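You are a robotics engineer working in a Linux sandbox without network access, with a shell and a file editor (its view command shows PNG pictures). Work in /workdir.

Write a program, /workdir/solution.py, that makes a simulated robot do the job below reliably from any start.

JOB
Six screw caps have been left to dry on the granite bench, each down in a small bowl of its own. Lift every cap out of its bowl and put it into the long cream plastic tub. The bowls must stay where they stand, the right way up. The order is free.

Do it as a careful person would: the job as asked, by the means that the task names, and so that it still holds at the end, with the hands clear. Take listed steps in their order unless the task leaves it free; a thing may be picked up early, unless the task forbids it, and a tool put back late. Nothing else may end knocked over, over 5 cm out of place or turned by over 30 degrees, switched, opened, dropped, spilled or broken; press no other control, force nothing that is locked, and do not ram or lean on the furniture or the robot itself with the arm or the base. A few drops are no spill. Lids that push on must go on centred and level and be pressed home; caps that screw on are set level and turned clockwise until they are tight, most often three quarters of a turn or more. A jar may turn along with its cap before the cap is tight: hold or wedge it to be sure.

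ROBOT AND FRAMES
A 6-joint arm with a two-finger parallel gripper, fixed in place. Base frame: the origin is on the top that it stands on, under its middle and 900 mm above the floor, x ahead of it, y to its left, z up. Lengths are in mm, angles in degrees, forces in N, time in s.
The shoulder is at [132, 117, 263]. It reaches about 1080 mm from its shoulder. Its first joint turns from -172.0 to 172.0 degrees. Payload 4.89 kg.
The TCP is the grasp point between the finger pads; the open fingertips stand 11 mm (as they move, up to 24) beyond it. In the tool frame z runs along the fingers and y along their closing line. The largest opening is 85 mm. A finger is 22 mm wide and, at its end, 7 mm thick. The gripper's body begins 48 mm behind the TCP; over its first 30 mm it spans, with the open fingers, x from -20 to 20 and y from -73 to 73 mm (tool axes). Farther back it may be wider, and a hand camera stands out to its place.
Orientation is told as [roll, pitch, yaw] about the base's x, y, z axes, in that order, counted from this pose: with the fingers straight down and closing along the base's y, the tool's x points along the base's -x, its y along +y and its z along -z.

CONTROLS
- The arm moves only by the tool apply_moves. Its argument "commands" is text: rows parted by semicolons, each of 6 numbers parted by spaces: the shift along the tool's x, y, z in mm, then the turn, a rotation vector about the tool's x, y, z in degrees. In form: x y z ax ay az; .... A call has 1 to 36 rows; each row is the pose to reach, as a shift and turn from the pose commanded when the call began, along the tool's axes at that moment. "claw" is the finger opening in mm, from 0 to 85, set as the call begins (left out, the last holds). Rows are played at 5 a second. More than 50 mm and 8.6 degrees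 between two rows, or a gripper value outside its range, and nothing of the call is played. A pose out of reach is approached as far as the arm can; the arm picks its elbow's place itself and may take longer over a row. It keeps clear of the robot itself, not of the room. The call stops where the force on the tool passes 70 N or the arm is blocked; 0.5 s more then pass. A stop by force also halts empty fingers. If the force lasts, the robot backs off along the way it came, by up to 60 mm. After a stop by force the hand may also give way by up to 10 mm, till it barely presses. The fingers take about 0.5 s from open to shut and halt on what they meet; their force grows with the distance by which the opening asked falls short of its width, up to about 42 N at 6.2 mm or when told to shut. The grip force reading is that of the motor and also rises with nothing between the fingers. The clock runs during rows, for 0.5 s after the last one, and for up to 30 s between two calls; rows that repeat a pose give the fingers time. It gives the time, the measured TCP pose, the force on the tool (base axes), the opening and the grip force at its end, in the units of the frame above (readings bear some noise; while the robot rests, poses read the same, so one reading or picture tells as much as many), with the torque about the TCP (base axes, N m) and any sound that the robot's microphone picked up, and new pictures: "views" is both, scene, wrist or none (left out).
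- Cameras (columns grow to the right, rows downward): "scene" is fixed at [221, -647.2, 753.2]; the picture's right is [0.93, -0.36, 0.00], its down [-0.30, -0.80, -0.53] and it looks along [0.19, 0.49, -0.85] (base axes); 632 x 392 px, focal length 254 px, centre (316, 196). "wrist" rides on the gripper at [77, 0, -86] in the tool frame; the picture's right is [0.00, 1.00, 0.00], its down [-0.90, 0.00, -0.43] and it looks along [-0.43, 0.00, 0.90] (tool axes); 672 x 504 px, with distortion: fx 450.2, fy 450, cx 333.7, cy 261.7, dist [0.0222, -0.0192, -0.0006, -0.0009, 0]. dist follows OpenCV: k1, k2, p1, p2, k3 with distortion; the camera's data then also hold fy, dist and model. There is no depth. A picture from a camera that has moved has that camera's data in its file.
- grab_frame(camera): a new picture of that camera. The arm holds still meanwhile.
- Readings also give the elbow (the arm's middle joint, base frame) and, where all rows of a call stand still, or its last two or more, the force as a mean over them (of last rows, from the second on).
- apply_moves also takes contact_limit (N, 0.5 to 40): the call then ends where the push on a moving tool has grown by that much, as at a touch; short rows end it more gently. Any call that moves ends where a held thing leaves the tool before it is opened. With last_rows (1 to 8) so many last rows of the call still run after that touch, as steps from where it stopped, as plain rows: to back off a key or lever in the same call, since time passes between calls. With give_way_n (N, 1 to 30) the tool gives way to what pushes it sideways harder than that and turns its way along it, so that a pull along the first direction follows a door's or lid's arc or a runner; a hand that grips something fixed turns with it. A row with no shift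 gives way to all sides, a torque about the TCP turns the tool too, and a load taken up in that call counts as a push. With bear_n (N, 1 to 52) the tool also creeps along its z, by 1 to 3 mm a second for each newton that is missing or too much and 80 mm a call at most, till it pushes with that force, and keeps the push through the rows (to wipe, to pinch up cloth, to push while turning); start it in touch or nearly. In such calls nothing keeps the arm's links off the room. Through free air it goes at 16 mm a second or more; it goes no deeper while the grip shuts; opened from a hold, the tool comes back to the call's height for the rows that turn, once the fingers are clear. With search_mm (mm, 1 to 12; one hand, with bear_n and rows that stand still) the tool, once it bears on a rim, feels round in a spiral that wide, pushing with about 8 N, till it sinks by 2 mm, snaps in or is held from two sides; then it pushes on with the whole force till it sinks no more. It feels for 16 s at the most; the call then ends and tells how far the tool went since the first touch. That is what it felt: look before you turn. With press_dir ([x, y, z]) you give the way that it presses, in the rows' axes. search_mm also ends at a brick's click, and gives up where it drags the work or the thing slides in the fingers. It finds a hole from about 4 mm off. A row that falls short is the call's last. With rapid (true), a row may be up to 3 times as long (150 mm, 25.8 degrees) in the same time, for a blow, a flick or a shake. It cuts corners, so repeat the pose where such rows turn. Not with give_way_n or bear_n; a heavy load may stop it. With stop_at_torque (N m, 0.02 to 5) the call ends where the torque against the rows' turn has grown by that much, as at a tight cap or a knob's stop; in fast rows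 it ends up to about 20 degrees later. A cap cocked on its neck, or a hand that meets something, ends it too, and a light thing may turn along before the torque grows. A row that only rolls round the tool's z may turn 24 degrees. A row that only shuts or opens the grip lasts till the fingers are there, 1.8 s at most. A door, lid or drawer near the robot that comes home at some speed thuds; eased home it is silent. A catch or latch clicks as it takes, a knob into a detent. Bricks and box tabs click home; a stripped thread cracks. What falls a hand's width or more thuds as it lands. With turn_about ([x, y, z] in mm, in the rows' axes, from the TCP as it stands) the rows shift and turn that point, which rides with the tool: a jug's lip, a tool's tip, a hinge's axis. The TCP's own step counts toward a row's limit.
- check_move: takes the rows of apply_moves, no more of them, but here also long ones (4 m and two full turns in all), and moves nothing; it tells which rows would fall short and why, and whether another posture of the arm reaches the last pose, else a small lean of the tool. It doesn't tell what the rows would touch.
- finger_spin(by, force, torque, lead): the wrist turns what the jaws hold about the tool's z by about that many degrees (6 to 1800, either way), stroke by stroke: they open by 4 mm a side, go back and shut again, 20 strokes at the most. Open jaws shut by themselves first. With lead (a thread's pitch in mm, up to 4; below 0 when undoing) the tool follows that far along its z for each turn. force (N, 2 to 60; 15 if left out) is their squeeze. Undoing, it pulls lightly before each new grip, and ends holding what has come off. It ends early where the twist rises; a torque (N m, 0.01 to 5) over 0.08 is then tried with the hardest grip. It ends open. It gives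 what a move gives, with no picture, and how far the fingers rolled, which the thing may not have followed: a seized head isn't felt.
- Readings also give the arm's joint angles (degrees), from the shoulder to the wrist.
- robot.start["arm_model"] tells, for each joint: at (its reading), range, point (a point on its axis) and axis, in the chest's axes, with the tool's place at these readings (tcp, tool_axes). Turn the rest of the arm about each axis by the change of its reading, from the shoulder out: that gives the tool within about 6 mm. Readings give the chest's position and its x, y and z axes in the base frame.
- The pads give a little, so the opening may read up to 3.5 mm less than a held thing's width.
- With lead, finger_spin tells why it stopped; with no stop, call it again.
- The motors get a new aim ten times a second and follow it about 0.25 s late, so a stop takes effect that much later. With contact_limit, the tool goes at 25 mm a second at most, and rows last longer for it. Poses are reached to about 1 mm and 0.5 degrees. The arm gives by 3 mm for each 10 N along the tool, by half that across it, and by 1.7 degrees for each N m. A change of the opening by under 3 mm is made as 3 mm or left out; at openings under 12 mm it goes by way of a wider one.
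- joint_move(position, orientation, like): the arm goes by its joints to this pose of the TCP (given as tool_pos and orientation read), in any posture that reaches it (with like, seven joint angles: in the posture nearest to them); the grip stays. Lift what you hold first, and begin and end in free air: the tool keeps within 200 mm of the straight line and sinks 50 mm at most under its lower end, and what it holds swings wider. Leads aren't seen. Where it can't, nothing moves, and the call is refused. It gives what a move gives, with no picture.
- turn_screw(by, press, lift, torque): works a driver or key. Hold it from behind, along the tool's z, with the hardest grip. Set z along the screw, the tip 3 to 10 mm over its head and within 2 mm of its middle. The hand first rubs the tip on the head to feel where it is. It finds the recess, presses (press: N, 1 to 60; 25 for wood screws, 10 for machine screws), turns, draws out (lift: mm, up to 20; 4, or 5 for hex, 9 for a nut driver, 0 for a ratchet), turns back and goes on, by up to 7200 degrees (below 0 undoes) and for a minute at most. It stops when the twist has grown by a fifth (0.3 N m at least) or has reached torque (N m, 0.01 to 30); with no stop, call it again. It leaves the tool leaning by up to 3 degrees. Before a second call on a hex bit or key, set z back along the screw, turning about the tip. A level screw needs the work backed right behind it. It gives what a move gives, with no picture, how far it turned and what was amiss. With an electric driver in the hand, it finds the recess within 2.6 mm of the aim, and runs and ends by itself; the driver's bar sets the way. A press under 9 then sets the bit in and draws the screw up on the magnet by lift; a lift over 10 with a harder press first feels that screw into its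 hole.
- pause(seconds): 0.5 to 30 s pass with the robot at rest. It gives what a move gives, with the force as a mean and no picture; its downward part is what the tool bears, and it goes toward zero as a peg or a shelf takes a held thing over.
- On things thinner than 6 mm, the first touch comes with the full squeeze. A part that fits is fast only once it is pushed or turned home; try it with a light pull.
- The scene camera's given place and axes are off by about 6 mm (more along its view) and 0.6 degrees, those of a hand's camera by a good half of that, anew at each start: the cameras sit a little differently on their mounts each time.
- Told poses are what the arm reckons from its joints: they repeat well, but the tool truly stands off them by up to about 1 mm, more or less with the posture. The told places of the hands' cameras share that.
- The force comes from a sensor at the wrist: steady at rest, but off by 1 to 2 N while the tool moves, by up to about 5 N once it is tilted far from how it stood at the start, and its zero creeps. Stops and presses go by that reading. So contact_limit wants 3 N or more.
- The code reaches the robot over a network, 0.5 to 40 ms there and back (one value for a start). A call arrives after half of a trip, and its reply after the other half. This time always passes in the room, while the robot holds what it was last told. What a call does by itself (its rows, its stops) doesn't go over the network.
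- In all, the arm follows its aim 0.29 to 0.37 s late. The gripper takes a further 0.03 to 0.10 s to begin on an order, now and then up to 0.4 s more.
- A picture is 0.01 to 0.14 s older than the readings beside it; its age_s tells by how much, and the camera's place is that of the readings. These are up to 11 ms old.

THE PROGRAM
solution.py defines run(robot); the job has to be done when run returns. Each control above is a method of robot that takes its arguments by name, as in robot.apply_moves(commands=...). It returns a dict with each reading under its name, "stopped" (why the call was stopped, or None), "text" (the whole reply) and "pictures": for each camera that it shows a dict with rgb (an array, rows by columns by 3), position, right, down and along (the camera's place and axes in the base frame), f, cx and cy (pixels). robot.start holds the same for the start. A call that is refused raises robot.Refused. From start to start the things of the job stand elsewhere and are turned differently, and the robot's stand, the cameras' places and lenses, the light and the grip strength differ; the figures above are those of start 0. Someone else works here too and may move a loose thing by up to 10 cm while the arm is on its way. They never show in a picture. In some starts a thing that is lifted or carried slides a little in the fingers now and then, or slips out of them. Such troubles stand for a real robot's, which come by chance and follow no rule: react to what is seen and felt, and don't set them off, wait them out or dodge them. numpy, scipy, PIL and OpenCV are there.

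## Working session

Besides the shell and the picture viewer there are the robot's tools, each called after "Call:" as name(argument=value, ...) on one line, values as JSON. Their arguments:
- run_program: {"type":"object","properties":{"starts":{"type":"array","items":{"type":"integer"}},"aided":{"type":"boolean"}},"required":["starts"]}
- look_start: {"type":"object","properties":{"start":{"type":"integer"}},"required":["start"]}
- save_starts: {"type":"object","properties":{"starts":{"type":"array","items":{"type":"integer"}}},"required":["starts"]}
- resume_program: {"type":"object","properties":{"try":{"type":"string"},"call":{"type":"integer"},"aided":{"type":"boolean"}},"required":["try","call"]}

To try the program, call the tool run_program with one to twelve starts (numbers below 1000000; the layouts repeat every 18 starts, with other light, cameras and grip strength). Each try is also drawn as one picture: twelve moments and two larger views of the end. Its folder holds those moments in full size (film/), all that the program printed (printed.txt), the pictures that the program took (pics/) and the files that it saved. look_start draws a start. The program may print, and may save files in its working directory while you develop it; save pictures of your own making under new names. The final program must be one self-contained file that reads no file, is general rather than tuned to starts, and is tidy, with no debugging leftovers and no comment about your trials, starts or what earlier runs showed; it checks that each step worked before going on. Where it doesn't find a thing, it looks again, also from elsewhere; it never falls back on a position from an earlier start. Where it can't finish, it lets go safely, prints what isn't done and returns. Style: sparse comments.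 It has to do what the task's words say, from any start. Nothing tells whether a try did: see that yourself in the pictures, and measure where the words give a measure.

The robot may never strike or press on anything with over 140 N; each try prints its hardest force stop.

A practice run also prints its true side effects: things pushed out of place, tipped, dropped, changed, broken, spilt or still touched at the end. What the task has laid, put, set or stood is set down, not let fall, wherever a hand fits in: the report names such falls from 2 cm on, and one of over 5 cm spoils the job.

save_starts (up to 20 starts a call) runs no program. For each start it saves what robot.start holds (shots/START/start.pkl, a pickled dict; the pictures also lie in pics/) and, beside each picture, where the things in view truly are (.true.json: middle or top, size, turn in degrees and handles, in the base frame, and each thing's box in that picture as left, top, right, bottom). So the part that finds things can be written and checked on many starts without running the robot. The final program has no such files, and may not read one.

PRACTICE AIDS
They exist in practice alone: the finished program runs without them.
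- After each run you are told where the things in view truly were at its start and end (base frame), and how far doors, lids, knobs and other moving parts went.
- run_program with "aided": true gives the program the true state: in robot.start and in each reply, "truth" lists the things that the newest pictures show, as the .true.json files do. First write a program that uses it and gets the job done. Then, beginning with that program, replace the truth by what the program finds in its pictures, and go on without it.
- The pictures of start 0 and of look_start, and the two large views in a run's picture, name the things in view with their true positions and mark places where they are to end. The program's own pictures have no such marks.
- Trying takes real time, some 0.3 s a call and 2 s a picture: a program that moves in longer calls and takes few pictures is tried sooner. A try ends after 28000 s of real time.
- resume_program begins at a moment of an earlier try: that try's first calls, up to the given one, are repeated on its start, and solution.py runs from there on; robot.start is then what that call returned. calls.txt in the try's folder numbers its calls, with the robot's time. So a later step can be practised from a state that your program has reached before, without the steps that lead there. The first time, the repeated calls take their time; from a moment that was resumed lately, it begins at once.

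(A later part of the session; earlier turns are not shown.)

Call:
run_program(starts=[301,302,303,304], aided=true)

```text
start 301: the program crashed; ended at 6 s after 3 calls; force stops 0; side effects: none; picture: runs/010_start301/film.png
truly, at the start (base frame, mm): strawberry jam jar lid middle [301.0, -237.0, 15.0], turned -45.0 degrees; food tub middle [589.0, -722.0, 30.0], turned 139.0 degrees; peanut butter jar lid middle [400.0, -336.0, 15.0], turned -45.0 degrees; sweetener bottle cap middle [205.0, -332.0, 15.0], turned -45.0 degrees; honey bottle cap middle [304.0, -431.0, 15.0], turned -45.0 degrees; soy sauce bottle cap middle [403.0, -530.0, 15.0], turned -45.0 degrees; fabric softener bottle cap middle [499.0, -435.0, 15.0], turned -45.0 degrees; bowl middle [400.0, -336.0, 26.0], turned -45.0 degrees; bowl middle [301.0, -237.0, 26.0], turned -45.0 degrees; bowl middle [304.0, -431.0, 24.0], turned -45.0 degrees; bowl middle [205.0, -332.0, 24.0], turned -45.0 degrees; bowl middle [499.0, -435.0, 26.0], turned -45.0 degrees; bowl middle [403.0, -530.0, 26.0], turned -45.0 degrees; bowl middle [163.0, -502.0, 27.0], turned -45.0 degrees; boiled potato middle [302.0, -621.0, 25.0], turned -42.0 degrees; saucer middle [290.0, -643.0, 11.0], turned -45.0 degrees
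truly, at the end (base frame, mm): strawberry jam jar lid middle [301.0, -237.0, 15.0], turned -45.0 degrees; food tub middle [589.0, -722.0, 30.0], turned 139.0 degrees; peanut butter jar lid middle [400.0, -336.0, 15.0], turned -45.0 degrees; sweetener bottle cap middle [205.0, -332.0, 15.0], turned -45.0 degrees; honey bottle cap middle [304.0, -431.0, 15.0], turned -45.0 degrees; soy sauce bottle cap middle [403.0, -530.0, 15.0], turned -45.0 degrees; fabric softener bottle cap middle [499.0, -435.0, 15.0], turned -45.0 degrees; bowl middle [304.0, -431.0, 24.0], turned -45.0 degrees; bowl middle [400.0, -336.0, 26.0], turned -45.0 degrees; bowl middle [205.0, -332.0, 24.0], turned -45.0 degrees; bowl middle [301.0, -237.0, 26.0], turned -45.0 degrees; bowl middle [403.0, -530.0, 26.0], turned -45.0 degrees; bowl middle [499.0, -435.0, 26.0], turned -45.0 degrees; bowl middle [163.0, -502.0, 27.0], turned -45.0 degrees; boiled potato middle [302.0, -621.0, 25.0], turned -42.0 degrees; saucer middle [290.0, -643.0, 11.0], turned -45.0 degrees
Traceback (most recent call last):
  File "solution.py", line 859, in run
    job.find_site(); job.calibrate(); job.find_tub()
    ~~~~~~~~~~~~~^^
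  File "solution.py", line 591, in find_site
    self.survey(self.site, turn)
    ~~~~~~~~~~~^^^^^^^^^^^^^^^^^
  File "solution.py", line 578, in survey
    for cap in self.loose_caps(self.look_at(xy, SURVEY_Z, turn), xy, 350):
                               ~~~~~~~~~~~~^^^^^^^^^^^^^^^^^^^^
  File "solution.py", line 554, in look_at
    return self.look()
           ~~~~~~~~~^^
  File "solution.py", line 537, in look
    picture = self.robot.grab_frame(camera="wrist")["pictures"]["wrist"]
              ~~~~~~~~~~~~~~~~~~~~~^^^^^^^^^^^^^^^^
  File "solution.py", line 856, in grabbing
    if 'size' in t: known[t['name'] if t['name'].endswith((' cap', ' lid')) else (t['name'], round(t['centre'][0] / 60), round(t['centre'][1] / 60))] = dict(t, at=r['time_s'])
                                                                                                                                                                   ~^^^^^^^^^^
KeyError: 'time_s'

start 302: the program crashed; ended at 6 s after 3 calls; force stops 0; side effects: none; picture: runs/010_start302/film.png
truly, at the start (base frame, mm): strawberry jam jar lid middle [301.0, -237.0, 15.0], turned -45.0 degrees; food tub middle [597.0, -717.0, 30.0], turned 48.0 degrees; peanut butter jar lid middle [400.0, -336.0, 15.0], turned -45.0 degrees; sweetener bottle cap middle [205.0, -332.0, 15.0], turned -45.0 degrees; honey bottle cap middle [304.0, -431.0, 15.0], turned -45.0 degrees; soy sauce bottle cap middle [403.0, -530.0, 15.0], turned -45.0 degrees; fabric softener bottle cap middle [499.0, -435.0, 15.0], turned -45.0 degrees; bowl middle [205.0, -332.0, 24.0], turned -45.0 degrees; bowl middle [163.0, -502.0, 27.0], turned -45.0 degrees; potato ricer ram middle [21.0, -658.0, 241.0], slid to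 -0.0 (shut 0.0, open 83.0); bowl middle [304.0, -431.0, 24.0], turned -45.0 degrees; glass middle [0.0, -382.0, 55.0], turned -45.0 degrees; oiling dauber middle [35.0, -474.0, 33.0], turned -45.0 degrees; potato ricer lever middle [-36.0, -666.0, 395.0], turned to -0.0 degrees (shut 0.0, open 95.0); bowl middle [301.0, -237.0, 26.0], turned -45.0 degrees; bowl middle [400.0, -336.0, 26.0], turned -45.0 degrees
truly, at the end (base frame, mm): strawberry jam jar lid middle [301.0, -237.0, 15.0], turned -45.0 degrees; food tub middle [597.0, -717.0, 30.0], turned 48.0 degrees; peanut butter jar lid middle [400.0, -336.0, 15.0], turned -45.0 degrees; sweetener bottle cap middle [205.0, -332.0, 15.0], turned -45.0 degrees; honey bottle cap middle [304.0, -431.0, 15.0], turned -45.0 degrees; soy sauce bottle cap middle [403.0, -530.0, 15.0], turned -45.0 degrees; fabric softener bottle cap middle [499.0, -435.0, 15.0], turned -45.0 degrees; bowl middle [304.0, -431.0, 24.0], turned -45.0 degrees; bowl middle [400.0, -336.0, 26.0], turned -45.0 degrees; bowl middle [205.0, -332.0, 24.0], turned -45.0 degrees; bowl middle [301.0, -237.0, 26.0], turned -45.0 degrees; bowl middle [403.0, -530.0, 26.0], turned -45.0 degrees; bowl middle [499.0, -435.0, 26.0], turned -45.0 degrees; bowl middle [163.0, -502.0, 27.0], turned -45.0 degrees; boiled potato middle [302.0, -621.0, 25.0], turned -42.0 degrees; saucer middle [290.0, -643.0, 11.0], turned -45.0 degrees
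truly, parts that move: potato ricer ram slides from 0 (shut) to 83 (open) mm: -0 at the start, -0 to -0 on the way, -0 at the end; potato ricer lever turns from 0 (shut) to 95 (open) degrees: -0 at the start, -0 to -0 on the way, -0 at the end
Traceback (most recent call last):
  File "solution.py", line 859, in run
    job.find_site(); job.calibrate(); job.find_tub()
    ~~~~~~~~~~~~~^^
  File "solution.py", line 591, in find_site
    self.survey(self.site, turn)
    ~~~~~~~~~~~^^^^^^^^^^^^^^^^^
  File "solution.py", line 578, in survey
    for cap in self.loose_caps(self.look_at(xy, SURVEY_Z, turn), xy, 350):
                               ~~~~~~~~~~~~^^^^^^^^^^^^^^^^^^^^
  File "solution.py", line 554, in look_at
    return self.look()
           ~~~~~~~~~^^
  File "solution.py", line 537, in look
    picture = self.robot.grab_frame(camera="wrist")["pictures"]["wrist"]
              ~~~~~~~~~~~~~~~~~~~~~^^^^^^^^^^^^^^^^
  File "solution.py", line 856, in grabbing
    if 'size' in t: known[t['name'] if t['name'].endswith((' cap', ' lid')) else (t['name'], round(t['centre'][0] / 60), round(t['centre'][1] / 60))] = dict(t, at=r['time_s'])
                                                                                                                                                                   ~^^^^^^^^^^
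KeyError: 'time_s'

start 303: the program crashed; ended at 6 s after 3 calls; force stops 0; side effects: none; picture: runs/010_start303/film.png
truly, at the start (base frame, mm): strawberry jam jar lid middle [301.0, -237.0, 15.0], turned -45.0 degrees; food tub middle [655.0, -757.0, 30.0], turned -82.0 degrees; peanut butter jar lid middle [400.0, -336.0, 15.0], turned -45.0 degrees; sweetener bottle cap middle [205.0, -332.0, 15.0], turned -45.0 degrees; honey bottle cap middle [304.0, -431.0, 15.0], turned -45.0 degrees; soy sauce bottle cap middle [403.0, -530.0, 15.0], turned -45.0 degrees; fabric softener bottle cap middle [499.0, -435.0, 15.0], turned -45.0 degrees; boiled potato middle [302.0, -621.0, 25.0], turned -42.0 degrees; bowl middle [403.0, -530.0, 26.0], turned -45.0 degrees; bowl middle [304.0, -431.0, 24.0], turned -45.0 degrees; boiled potato middle [282.0, -661.0, 24.0], turned -47.0 degrees; bowl middle [163.0, -502.0, 27.0], turned -45.0 degrees; saucer middle [290.0, -643.0, 11.0], turned -45.0 degrees; bowl middle [499.0, -435.0, 26.0], turned -45.0 degrees; bowl middle [205.0, -332.0, 24.0], turned -45.0 degrees; bowl middle [400.0, -336.0, 26.0], turned -45.0 degrees
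truly, at the end (base frame, mm): strawberry jam jar lid middle [301.0, -237.0, 15.0], turned -45.0 degrees; food tub middle [655.0, -757.0, 30.0], turned -82.0 degrees; peanut butter jar lid middle [400.0, -336.0, 15.0], turned -45.0 degrees; sweetener bottle cap middle [205.0, -332.0, 15.0], turned -45.0 degrees; honey bottle cap middle [304.0, -431.0, 15.0], turned -45.0 degrees; soy sauce bottle cap middle [403.0, -530.0, 15.0], turned -45.0 degrees; fabric softener bottle cap middle [499.0, -435.0, 15.0], turned -45.0 degrees; bowl middle [400.0, -336.0, 26.0], turned -45.0 degrees; bowl middle [301.0, -237.0, 26.0], turned -45.0 degrees; bowl middle [304.0, -431.0, 24.0], turned -45.0 degrees; bowl middle [205.0, -332.0, 24.0], turned -45.0 degrees; bowl middle [499.0, -435.0, 26.0], turned -45.0 degrees; bowl middle [403.0, -530.0, 26.0], turned -45.0 degrees; bowl middle [163.0, -502.0, 27.0], turned -45.0 degrees; boiled potato middle [302.0, -621.0, 25.0], turned -42.0 degrees; glass middle [0.0, -382.0, 55.0], turned -45.0 degrees
Traceback (most recent call last):
  File "solution.py", line 859, in run
    job.find_site(); job.calibrate(); job.find_tub()
    ~~~~~~~~~~~~~^^
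  File "solution.py", line 591, in find_site
    self.survey(self.site, turn)
    ~~~~~~~~~~~^^^^^^^^^^^^^^^^^
  File "solution.py", line 578, in survey
    for cap in self.loose_caps(self.look_at(xy, SURVEY_Z, turn), xy, 350):
                               ~~~~~~~~~~~~^^^^^^^^^^^^^^^^^^^^
  File "solution.py", line 554, in look_at
    return self.look()
           ~~~~~~~~~^^
  File "solution.py", line 537, in look
    picture = self.robot.grab_frame(camera="wrist")["pictures"]["wrist"]
              ~~~~~~~~~~~~~~~~~~~~~^^^^^^^^^^^^^^^^
  File "solution.py", line 856, in grabbing
    if 'size' in t: known[t['name'] if t['name'].endswith((' cap', ' lid')) else (t['name'], round(t['centre'][0] / 60), round(t['centre'][1] / 60))] = dict(t, at=r['time_s'])
                                                                                                                                                                   ~^^^^^^^^^^
KeyError: 'time_s'

start 304: the program crashed; ended at 6 s after 3 calls; force stops 0; side effects: none; picture: runs/010_start304/film.png
truly, at the start (base frame, mm): strawberry jam jar lid middle [301.0, -237.0, 15.0], turned -45.0 degrees; food tub middle [615.0, -614.0, 30.0], turned 140.0 degrees; peanut butter jar lid middle [400.0, -336.0, 15.0], turned -45.0 degrees; sweetener bottle cap middle [205.0, -332.0, 15.0], turned -45.0 degrees; honey bottle cap middle [304.0, -431.0, 15.0], turned -45.0 degrees; soy sauce bottle cap middle [403.0, -530.0, 15.0], turned -45.0 degrees; fabric softener bottle cap middle [499.0, -435.0, 15.0], turned -45.0 degrees; bowl middle [400.0, -336.0, 26.0], turned -45.0 degrees; bowl middle [301.0, -237.0, 26.0], turned -45.0 degrees; bowl middle [304.0, -431.0, 24.0], turned -45.0 degrees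; bowl middle [499.0, -435.0, 26.0], turned -45.0 degrees; bowl middle [205.0, -332.0, 24.0], turned -45.0 degrees; bowl middle [403.0, -530.0, 26.0], turned -45.0 degrees; bowl middle [163.0, -502.0, 27.0], turned -45.0 degrees; boiled potato middle [302.0, -621.0, 25.0], turned -42.0 degrees
truly, at the end (base frame, mm): strawberry jam jar lid middle [301.0, -237.0, 15.0], turned -45.0 degrees; food tub middle [615.0, -614.0, 30.0], turned 140.0 degrees; peanut butter jar lid middle [400.0, -336.0, 15.0], turned -45.0 degrees; sweetener bottle cap middle [205.0, -332.0, 15.0], turned -45.0 degrees; honey bottle cap middle [304.0, -431.0, 15.0], turned -45.0 degrees; soy sauce bottle cap middle [403.0, -530.0, 15.0], turned -45.0 degrees; fabric softener bottle cap middle [499.0, -435.0, 15.0], turned -45.0 degrees; bowl middle [304.0, -431.0, 24.0], turned -45.0 degrees; bowl middle [400.0, -336.0, 26.0], turned -45.0 degrees; bowl middle [205.0, -332.0, 24.0], turned -45.0 degrees; bowl middle [301.0, -237.0, 26.0], turned -45.0 degrees; bowl middle [403.0, -530.0, 26.0], turned -45.0 degrees; bowl middle [163.0, -502.0, 27.0], turned -45.0 degrees; bowl middle [499.0, -435.0, 26.0], turned -45.0 degrees; boiled potato middle [302.0, -621.0, 25.0], turned -42.0 degrees; saucer middle [290.0, -643.0, 11.0], turned -45.0 degrees
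Traceback (most recent call last):
  File "solution.py", line 859, in run
    job.find_site(); job.calibrate(); job.find_tub()
    ~~~~~~~~~~~~~^^
  File "solution.py", line 591, in find_site
    self.survey(self.site, turn)
    ~~~~~~~~~~~^^^^^^^^^^^^^^^^^
  File "solution.py", line 578, in survey
    for cap in self.loose_caps(self.look_at(xy, SURVEY_Z, turn), xy, 350):
                               ~~~~~~~~~~~~^^^^^^^^^^^^^^^^^^^^
  File "solution.py", line 554, in look_at
    return self.look()
           ~~~~~~~~~^^
  File "solution.py", line 537, in look
    picture = self.robot.grab_frame(camera="wrist")["pictures"]["wrist"]
              ~~~~~~~~~~~~~~~~~~~~~^^^^^^^^^^^^^^^^
  File "solution.py", line 856, in grabbing
    if 'size' in t: known[t['name'] if t['name'].endswith((' cap', ' lid')) else (t['name'], round(t['centre'][0] / 60), round(t['centre'][1] / 60))] = dict(t, at=r['time_s'])
                                                                                                                                                                   ~^^^^^^^^^^
KeyError: 'time_s'
```

```bash
cd /workdir && ls && cat build.sh && cat parts/head.py parts/vision.py
```

```text
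build.sh
dev.py
lib_dev.py
parts
pics
runs
shots
solution.py
start0
t_a.py
t_cal.py
t_caps.py
t_caps2.py
t_common.py
t_miss.py
t_mont.py
t_plan.py
t_re.py
t_scene.py
t_scene2.py
t_stat.py
t_tub.py
t_tub2.py
t_tub3.py
v
#!/bin/sh
cd /workdir && cat parts/head.py parts/vision.py parts/arm.py parts/plan.py parts/job.py "$@" > solution.py && python3 -c "import ast;ast.parse(open('solution.py').read())" && wc -l solution.py
"""Lift six screw caps out of their bowls and set them down in the long cream tub."""
from dataclasses import dataclass, replace

import cv2
import numpy as np
from scipy.optimize import least_squares, linear_sum_assignment
from scipy.spatial.transform import Rotation

# Sizes in mm; the bench top is z = 0.
CAP_COUNTS = {29.0: 2, 18.0: 4}
CAP_HEIGHT, CAP_TOP_SHARE = 15.5, 0.983
BOWL_FLOOR, BOWL_RADIUS, BOWL_RIM = 7.0, 60.0, 52.0
TUB_HALF = np.array([100.0, 60.0])
TUB_CORNER, TUB_WALL, TUB_RIM, TUB_FLOOR = 21.0, 2.5, 60.0, 4.0
STAND_HALF = np.array([150.0, 215.0])
CAMERA = np.array([77.0, 0.0, -86.0])
REACH = 1200.0
AIM_Z, LOOK_Z, CARRY_Z, TUB_VIEW_Z, SURVEY_Z, OVERVIEW_Z = 90.0, 120.0, 130.0, 220.0, 300.0, 520.0
DOWN = np.diag([-1.0, 1.0, -1.0])


def wrap(angle):
    return (angle + 180.0) % 360.0 - 180.0


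def heading(yaw):
    return np.stack([np.cos(np.radians(yaw)), np.sin(np.radians(yaw))], -1)


def turned(xy, yaw):
    c, s = np.cos(np.radians(yaw)), np.sin(np.radians(yaw))
    return np.stack([c * xy[..., 0] - s * xy[..., 1], s * xy[..., 0] + c * xy[..., 1]], -1)


def at_height(xy, z):
    xy = np.asarray(xy, float)
    return np.concatenate([xy, np.broadcast_to(z, xy.shape[:-1])[..., None]], -1)


def norm(v):
    return np.linalg.norm(v, axis=-1)


def box_distance(xy, half, corner=0.0):
    """Signed distance to a rounded rectangle about the origin."""
    q = np.abs(xy) - half + corner
    return norm(np.maximum(q, 0)) + np.minimum(q.max(-1), 0) - corner


def tool_axes(yaw, pitch=0.0):
    angles = np.stack(np.broadcast_arrays(pitch, yaw), -1)
    return Rotation.from_euler("yz", angles, degrees=True).as_matrix() @ DOWN


def tip_length(opening):
    """How far the fingertips stand beyond the TCP; the finger links swing on an arc."""
    return np.sqrt(57.1 ** 2 - (opening / 2 - 4.9) ** 2) - 32.0


def hand_outline(opening):
    """Points on the outside of the fingers and the camera, in tool axes from between the tips."""
    back = np.array([0, 10, 19, 28, 34, 37.5, 39.5, 41.5, 43.5, 46, 50, 56, 64, 76])
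    out = np.interp(back, [10, 19, 37.5, 46, 50], [7, 14.5, 14.5, 29, 31.5]) + opening / 2
    side = np.interp(back, [38, 46, 56, 64], [11, 14, 14, 20])
    fingers = [np.stack([i * side, j * out, -back], -1) for i in (-1, 1) for j in (-1, 1)]
    camera = [[x, y, z - tip_length(opening)] for x, z in ((60, -88), (95, -74)) for y in (-22, 0, 22)]
    return np.vstack(fingers + [camera])


def hand_solids(opening, holding):
    """Corners of the convex parts that hide the room from the hand camera, in tool axes from between the tips."""
    out = opening / 2
    pad = [(x, y, z) for x in (-12, 12) for y, z in ((out, 0), (out + 8, 0), (out + 15, -18), (out + 15, -38), (out, -38))]
    link = [(x, y, z) for x in (-15, 18) for y, z in ((out + 2, -36), (out + 34, -42), (out + 34, -62), (out / 2, -62))]
    solids = [np.array(part) * [1, side, 1] for part in (pad, link) for side in (-1, 1)]
    if holding:
        rim = (out + 3) * heading(np.arange(0, 360, 20))
        solids.append(np.vstack([at_height(rim, -10.0), at_height(rim, 11.0)]))
    return solids


@dataclass
class Tub:
    xy: np.ndarray
    yaw: float

    def local(self, xy):
        return turned(xy - self.xy, -self.yaw)

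    def world(self, uv):
        return turned(uv, self.yaw) + self.xy

    def distance(self, xy):
        return box_distance(self.local(xy), TUB_HALF, TUB_CORNER)

    def matches(self, other, slack):
        return norm(other.xy - self.xy) < slack and abs(other.yaw - self.yaw) < 2


@dataclass(eq=False)
class Cap:
    xy: np.ndarray
    radius: float
    top: float
    colour: np.ndarray
    score: float
    seen_radius: float


class Setback(Exception):
    """A step didn't work out."""


def ring(count):
    return heading(np.arange(count) * 360.0 / count)


def plane_grid(centre, half, step):
    ticks = np.arange(-(half // step), half // step + 1) * float(step)
    return np.stack(np.meshgrid(ticks, ticks), -1) + centre


def blurred(image, sigma):
    return cv2.GaussianBlur(np.asarray(image, np.float32), (0, 0), sigma)


def camera_pose(picture, mount):
    axes = np.array([picture["right"], picture["down"], picture["along"]], float)
    return picture["position"] + mount[:3] @ axes, Rotation.from_rotvec(mount[3:], degrees=True).as_matrix() @ axes


class View:
    """A picture that can be read at points in the room. Colours are (brightness, red, blue) against its usual grey."""

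    def __init__(self, picture, mount=np.zeros(6), hidden=()):
        self.picture = picture
        self.origin, self.axes = camera_pose(picture, mount)
        self.focal = np.array([picture["f"], picture.get("fy", picture["f"])])
        self.rgb = blurred(picture["rgb"], 0.7)
        red, green, blue = np.log(self.rgb + 10).transpose(2, 0, 1)
        self.colours = np.dstack([0.4 * np.log(self.rgb.mean(2) + 10), red - green, blue - green])
        self.clear = np.ones(red.shape, np.uint8)
        for solid in hidden:
            cv2.fillConvexPoly(self.clear, cv2.convexHull(self.pixels(solid).astype(np.int32)), 0)
        self.clear = cv2.erode(self.clear, np.ones((15, 15), np.uint8))
        lit = (self.colours[..., 0] > np.percentile(self.colours[..., 0], 40)) & (self.clear > 0)
        self.colours -= np.median(self.colours[lit], 0)

    def pixels(self, points):
        q = (points - self.origin) @ self.axes.T
        x, y = (q[..., i] / q[..., 2].clip(10) for i in (0, 1))
        if self.picture.get("dist") is not None:
            k1, k2, p1, p2, k3 = self.picture["dist"]
            r = (x * x + y * y).clip(max=1.5)
            gain = 1 + r * (k1 + r * (k2 + r * k3))
            x, y = x * gain + 2 * p1 * x * y + p2 * (r + 2 * x * x), y * gain + p1 * (r + 2 * y * y) + 2 * p2 * x * y
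        return (np.stack([x, y], -1) * self.focal + [self.picture["cx"], self.picture["cy"]]).clip(-5000, 5000)

    def read(self, image, xy, z):
        """The image at a 2-d array of points at height z, and which of them are in sight."""
        at = self.pixels(at_height(xy, z)).astype(np.float32)
        seen = cv2.remap(self.clear, at, None, cv2.INTER_NEAREST) > 0
        return cv2.remap(image, at, None, cv2.INTER_LINEAR, borderMode=cv2.BORDER_REPLICATE), seen

    def pixel_size(self, xy, z):
        return norm(at_height(xy, z) - self.origin) / self.focal[0]

    def facing(self, points, normals, z):
        """Where on an outline the wall below it is in sight."""
        return ((points - self.origin[:2]) * normals).sum(1) < -0.08 * (self.origin[2] - z)

    def edges(self, points, normals, z, reach, from_bright=False):
        """An outline snapped to the strongest edges along its normals, and which of its points are in sight."""
        steps = np.linspace(-reach, reach, 41)
        rgb, seen = self.read(self.rgb, points[:, None] + steps[:, None] * normals[:, None], z)
        change = np.gradient(rgb, axis=1)
        light = change.mean(2)
        tint = norm(change - light[..., None])
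        strength = 2 * tint - light if from_bright else np.hypot(tint, 0.5 * light)
        return points + steps[strength.argmax(1), None] * normals, seen.all(1)


class Plan:
    """A view laid out on a level plane, with the direction of its edges."""

    def __init__(self, view, centre, half, z, faint):
        size = view.pixel_size(centre, z)
        self.step = float(np.clip(2 * size, 1.5, 3.0))
        self.grid = plane_grid(centre, half, self.step)
        self.colours, seen = view.read(blurred(view.colours, 0.4 * self.step / size), self.grid, z)
        self.seen = cv2.erode(seen.astype(np.float32), np.ones((3, 3)))
        dy, dx = np.gradient(blurred(self.colours, 0.6), axis=(0, 1))
        tensor = blurred(np.dstack([dx * dx - dy * dy, 2 * dx * dy, dx * dx + dy * dy]).reshape(*seen.shape, 3, 3).sum(3), 0.8)
        self.edges = tensor[..., :2] * (self.seen / (tensor[..., 2] + faint ** 2))[..., None]

    def mean(self, values, weights):
        weights = np.float32(weights / weights.sum())
        return cv2.filter2D(np.float32(values * self.seen), -1, weights) / cv2.filter2D(self.seen, -1, weights).clip(0.6)

    def outline(self, distance):
        """For each place, how well the edges follow a shape given by its signed distances."""
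        ny, nx = np.gradient(distance, self.step)
        band = np.exp(-(distance / self.step) ** 2)
        band /= band.sum()
        along = sum(cv2.filter2D(self.edges[..., i], -1, np.float32(band * n)) for i, n in enumerate((nx * nx - ny * ny, 2 * nx * ny)))
        return along / cv2.filter2D(self.seen, -1, np.float32(band)).clip(0.6)

    def peaks(self, score, least, apart, most):
        score = score.copy()
        for _ in range(most):
            at = np.unravel_index(score.argmax(), score.shape)
            if score[at] < least:
                return
            yield at
            score[norm(self.grid - self.grid[at]) < apart] = -1


def fit_circle(view, xy, radius, z):
    """Centre, radius and the share of the outline that confirms them; None if too little is in sight."""
    rays, size = ring(90), view.pixel_size(xy, z)
    for reach in (3.5, 2.0, 1.5):
        points, seen = view.edges(xy + radius * rays, rays, z, max(reach, 2 * size))
        points = points[seen & ~view.facing(points, rays, z)]
        if len(points) < 24:
            return None
        fit = least_squares(lambda v: norm(points - v[:2]) - v[2], [*xy, radius], loss="cauchy", f_scale=0.7 * size)
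        xy, radius = fit.x[:2], fit.x[2]
    return xy, radius, np.mean(np.abs(fit.fun) < max(0.5, 0.7 * size))


def find_caps(view, centre, half, z):
    """Coloured discs of a cap's size whose tops lie near height z, best first."""
    plan = Plan(view, centre, half + 40, z, 0.008)
    spoke = norm(plane_grid(0.0, 42, plan.step))
    found = []
    for radius in CAP_COUNTS:
        sizes = radius * np.array([0.93, 0.99, 1.05, 1.12])
        scores = np.array([plan.outline(spoke - size) for size in sizes])
        for at in plan.peaks(scores.max(0) * (norm(plan.grid - centre) < half), 0.55, 0.6 * radius, 14):
            fit = fit_circle(view, plan.grid[at], sizes[scores[:, at[0], at[1]].argmax()], z)
            if not fit or fit[2] < 0.6 or not 0.88 < fit[1] / radius < 1.25:
                continue
            xy, size, support = fit
            colours, seen = view.read(view.colours, xy + np.array([0.3, 0.5, 0.7, 1.2])[:, None, None] * size * ring(36), z)
            colour = np.median(colours[:3][seen[:3]], 0)
            gaps = norm(colours - colour)
            if np.median(gaps[3]) > 0.1 + 1.5 * np.median(gaps[:3][seen[:3]]):
                found.append(Cap(xy, radius, z, colour, support * scores[:, at[0], at[1]].max(), size))
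    caps = []
    for cap in sorted(found, key=lambda c: -c.score):
        if not any(norm(cap.xy - c.xy) < max(cap.radius, c.radius) and
                   (cap.score < 0.75 or norm(cap.xy - c.xy) < 5 or norm(cap.colour - c.colour) < 0.2) for c in caps):
            caps.append(cap)
    return caps


def levelled(view, cap):
    """The cap moved along its line of sight to the height that its apparent size tells."""
    place = view.origin + (at_height(cap.xy, cap.top) - view.origin) * CAP_TOP_SHARE * cap.radius / cap.seen_radius
    return cap if abs(place[2] - cap.top) < 4 else replace(cap, xy=place[:2], top=place[2])


def find_bowls(view, centre, half):
    """Centres of small pale bowls."""
    plan = Plan(view, centre, half + 60, BOWL_RIM - 2, 0.006)
    spoke = norm(plane_grid(0.0, 70, plan.step))
    pale = plan.mean((norm(plan.colours[..., 1:]) < 0.3) & (plan.colours[..., 0] > -0.25), (spoke > 40) & (spoke < 52))
    score = np.max([plan.outline(spoke - radius) for radius in (54, 56.5, 59, 61)], 0)
    return [plan.grid[at] for at in plan.peaks(score * (pale > 0.5) * (norm(plan.grid - centre) < half), 0.62, 80, 12)]


def find_tubs(view, centre, half):
    """Likely poses of the tub with their scores, best first: a rim with a pale cream inside."""
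    plan = Plan(view, centre, half + 120, TUB_RIM, 0.006)
    patch = plane_grid(0.0, 126, plan.step)
    light, red, blue = blurred(plan.colours, 1.0).transpose(2, 0, 1)
    pale = (np.hypot(red, blue) < 0.3) & (cv2.erode(plan.colours[..., 0], np.ones((3, 3))) > -0.2)
    cream = pale * np.interp(-red - blue, [0.0, 0.04], [0.3, 1.0]) * (red < 0.06)
    yaws, scores = np.arange(0, 180, 4.0), []
    for yaw in yaws:
        d = box_distance(turned(patch, -yaw), TUB_HALF - 1, TUB_CORNER)
        scores.append(plan.outline(d) + 0.4 * (plan.mean(cream, (d < 0) & (d > -20)) - 1))
    best = np.max(scores, 0)
    peaks = plan.peaks(best * (norm(plan.grid - centre) < half), 0.3, 60, 4)
    return [(Tub(plan.grid[at], yaws[np.argmax([s[at] for s in scores])]), best[at]) for at in peaks]


def fit_tub(view, guess):
    """The tub's pose fitted to its rim, the share of the rim in sight that confirms it, and whether that fixes it both ways."""
    core = TUB_HALF - TUB_CORNER
    outer = ring(160) * (TUB_HALF + 15)
    normals = outer - outer.clip(-core, core)
    normals /= norm(normals)[:, None]
    points, tub = outer.clip(-core, core) + TUB_CORNER * normals, guess
    for reach in (7, 4, 3):
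        rim, outward = tub.world(points), turned(normals, tub.yaw)
        inner = view.facing(rim, outward, TUB_RIM)[:, None]
        shift = TUB_WALL * inner * outward
        edge, seen = view.edges(rim - shift, np.where(inner, -outward, outward), TUB_RIM, reach, True)
        edge = (edge + shift)[seen]
        if len(edge) < 25:
            return guess, 0.0, False
        fit = least_squares(lambda v: np.r_[Tub(v[:2], v[2]).distance(edge) - v[3], 0.2 * (v[:2] - guess.xy), 0.5 * v[3]],
                            [*tub.xy, tub.yaw, 0], bounds=([-np.inf] * 3 + [-2], [np.inf] * 3 + [1]),
                            loss="cauchy", f_scale=0.1 * reach + 0.5)
        tub = Tub(fit.x[:2], fit.x[2])
    good = np.abs(fit.fun[:-3]) < 1.5
    return tub, good.mean(), (np.abs(normals[seen][good]) > 0.7).sum(0).min() >= 8


def fit_mount(sightings):
    """Shift and turn of the hand camera that make its views of each cap agree, and the worst miss that remains."""
    def residuals(mount):
        parts = [mount / np.repeat([10.0, 1.2], 3)]
        for seen in sightings:
            places = []
            for view, cap in seen:
                origin, axes = camera_pose(view.picture, mount)
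                ray = (at_height(cap.xy, cap.top) - view.origin) @ view.axes.T @ axes
                places.append((origin + ray * (cap.top - origin[2]) / ray[2])[:2])
            parts.append((places - np.mean(places, 0)).ravel())
        return np.concatenate(parts)

    fit = least_squares(residuals, np.zeros(6), loss="soft_l1", f_scale=0.5, x_scale=np.repeat([3, 0.4], 3))
    return fit.x, np.abs(fit.fun[6:]).max()
```

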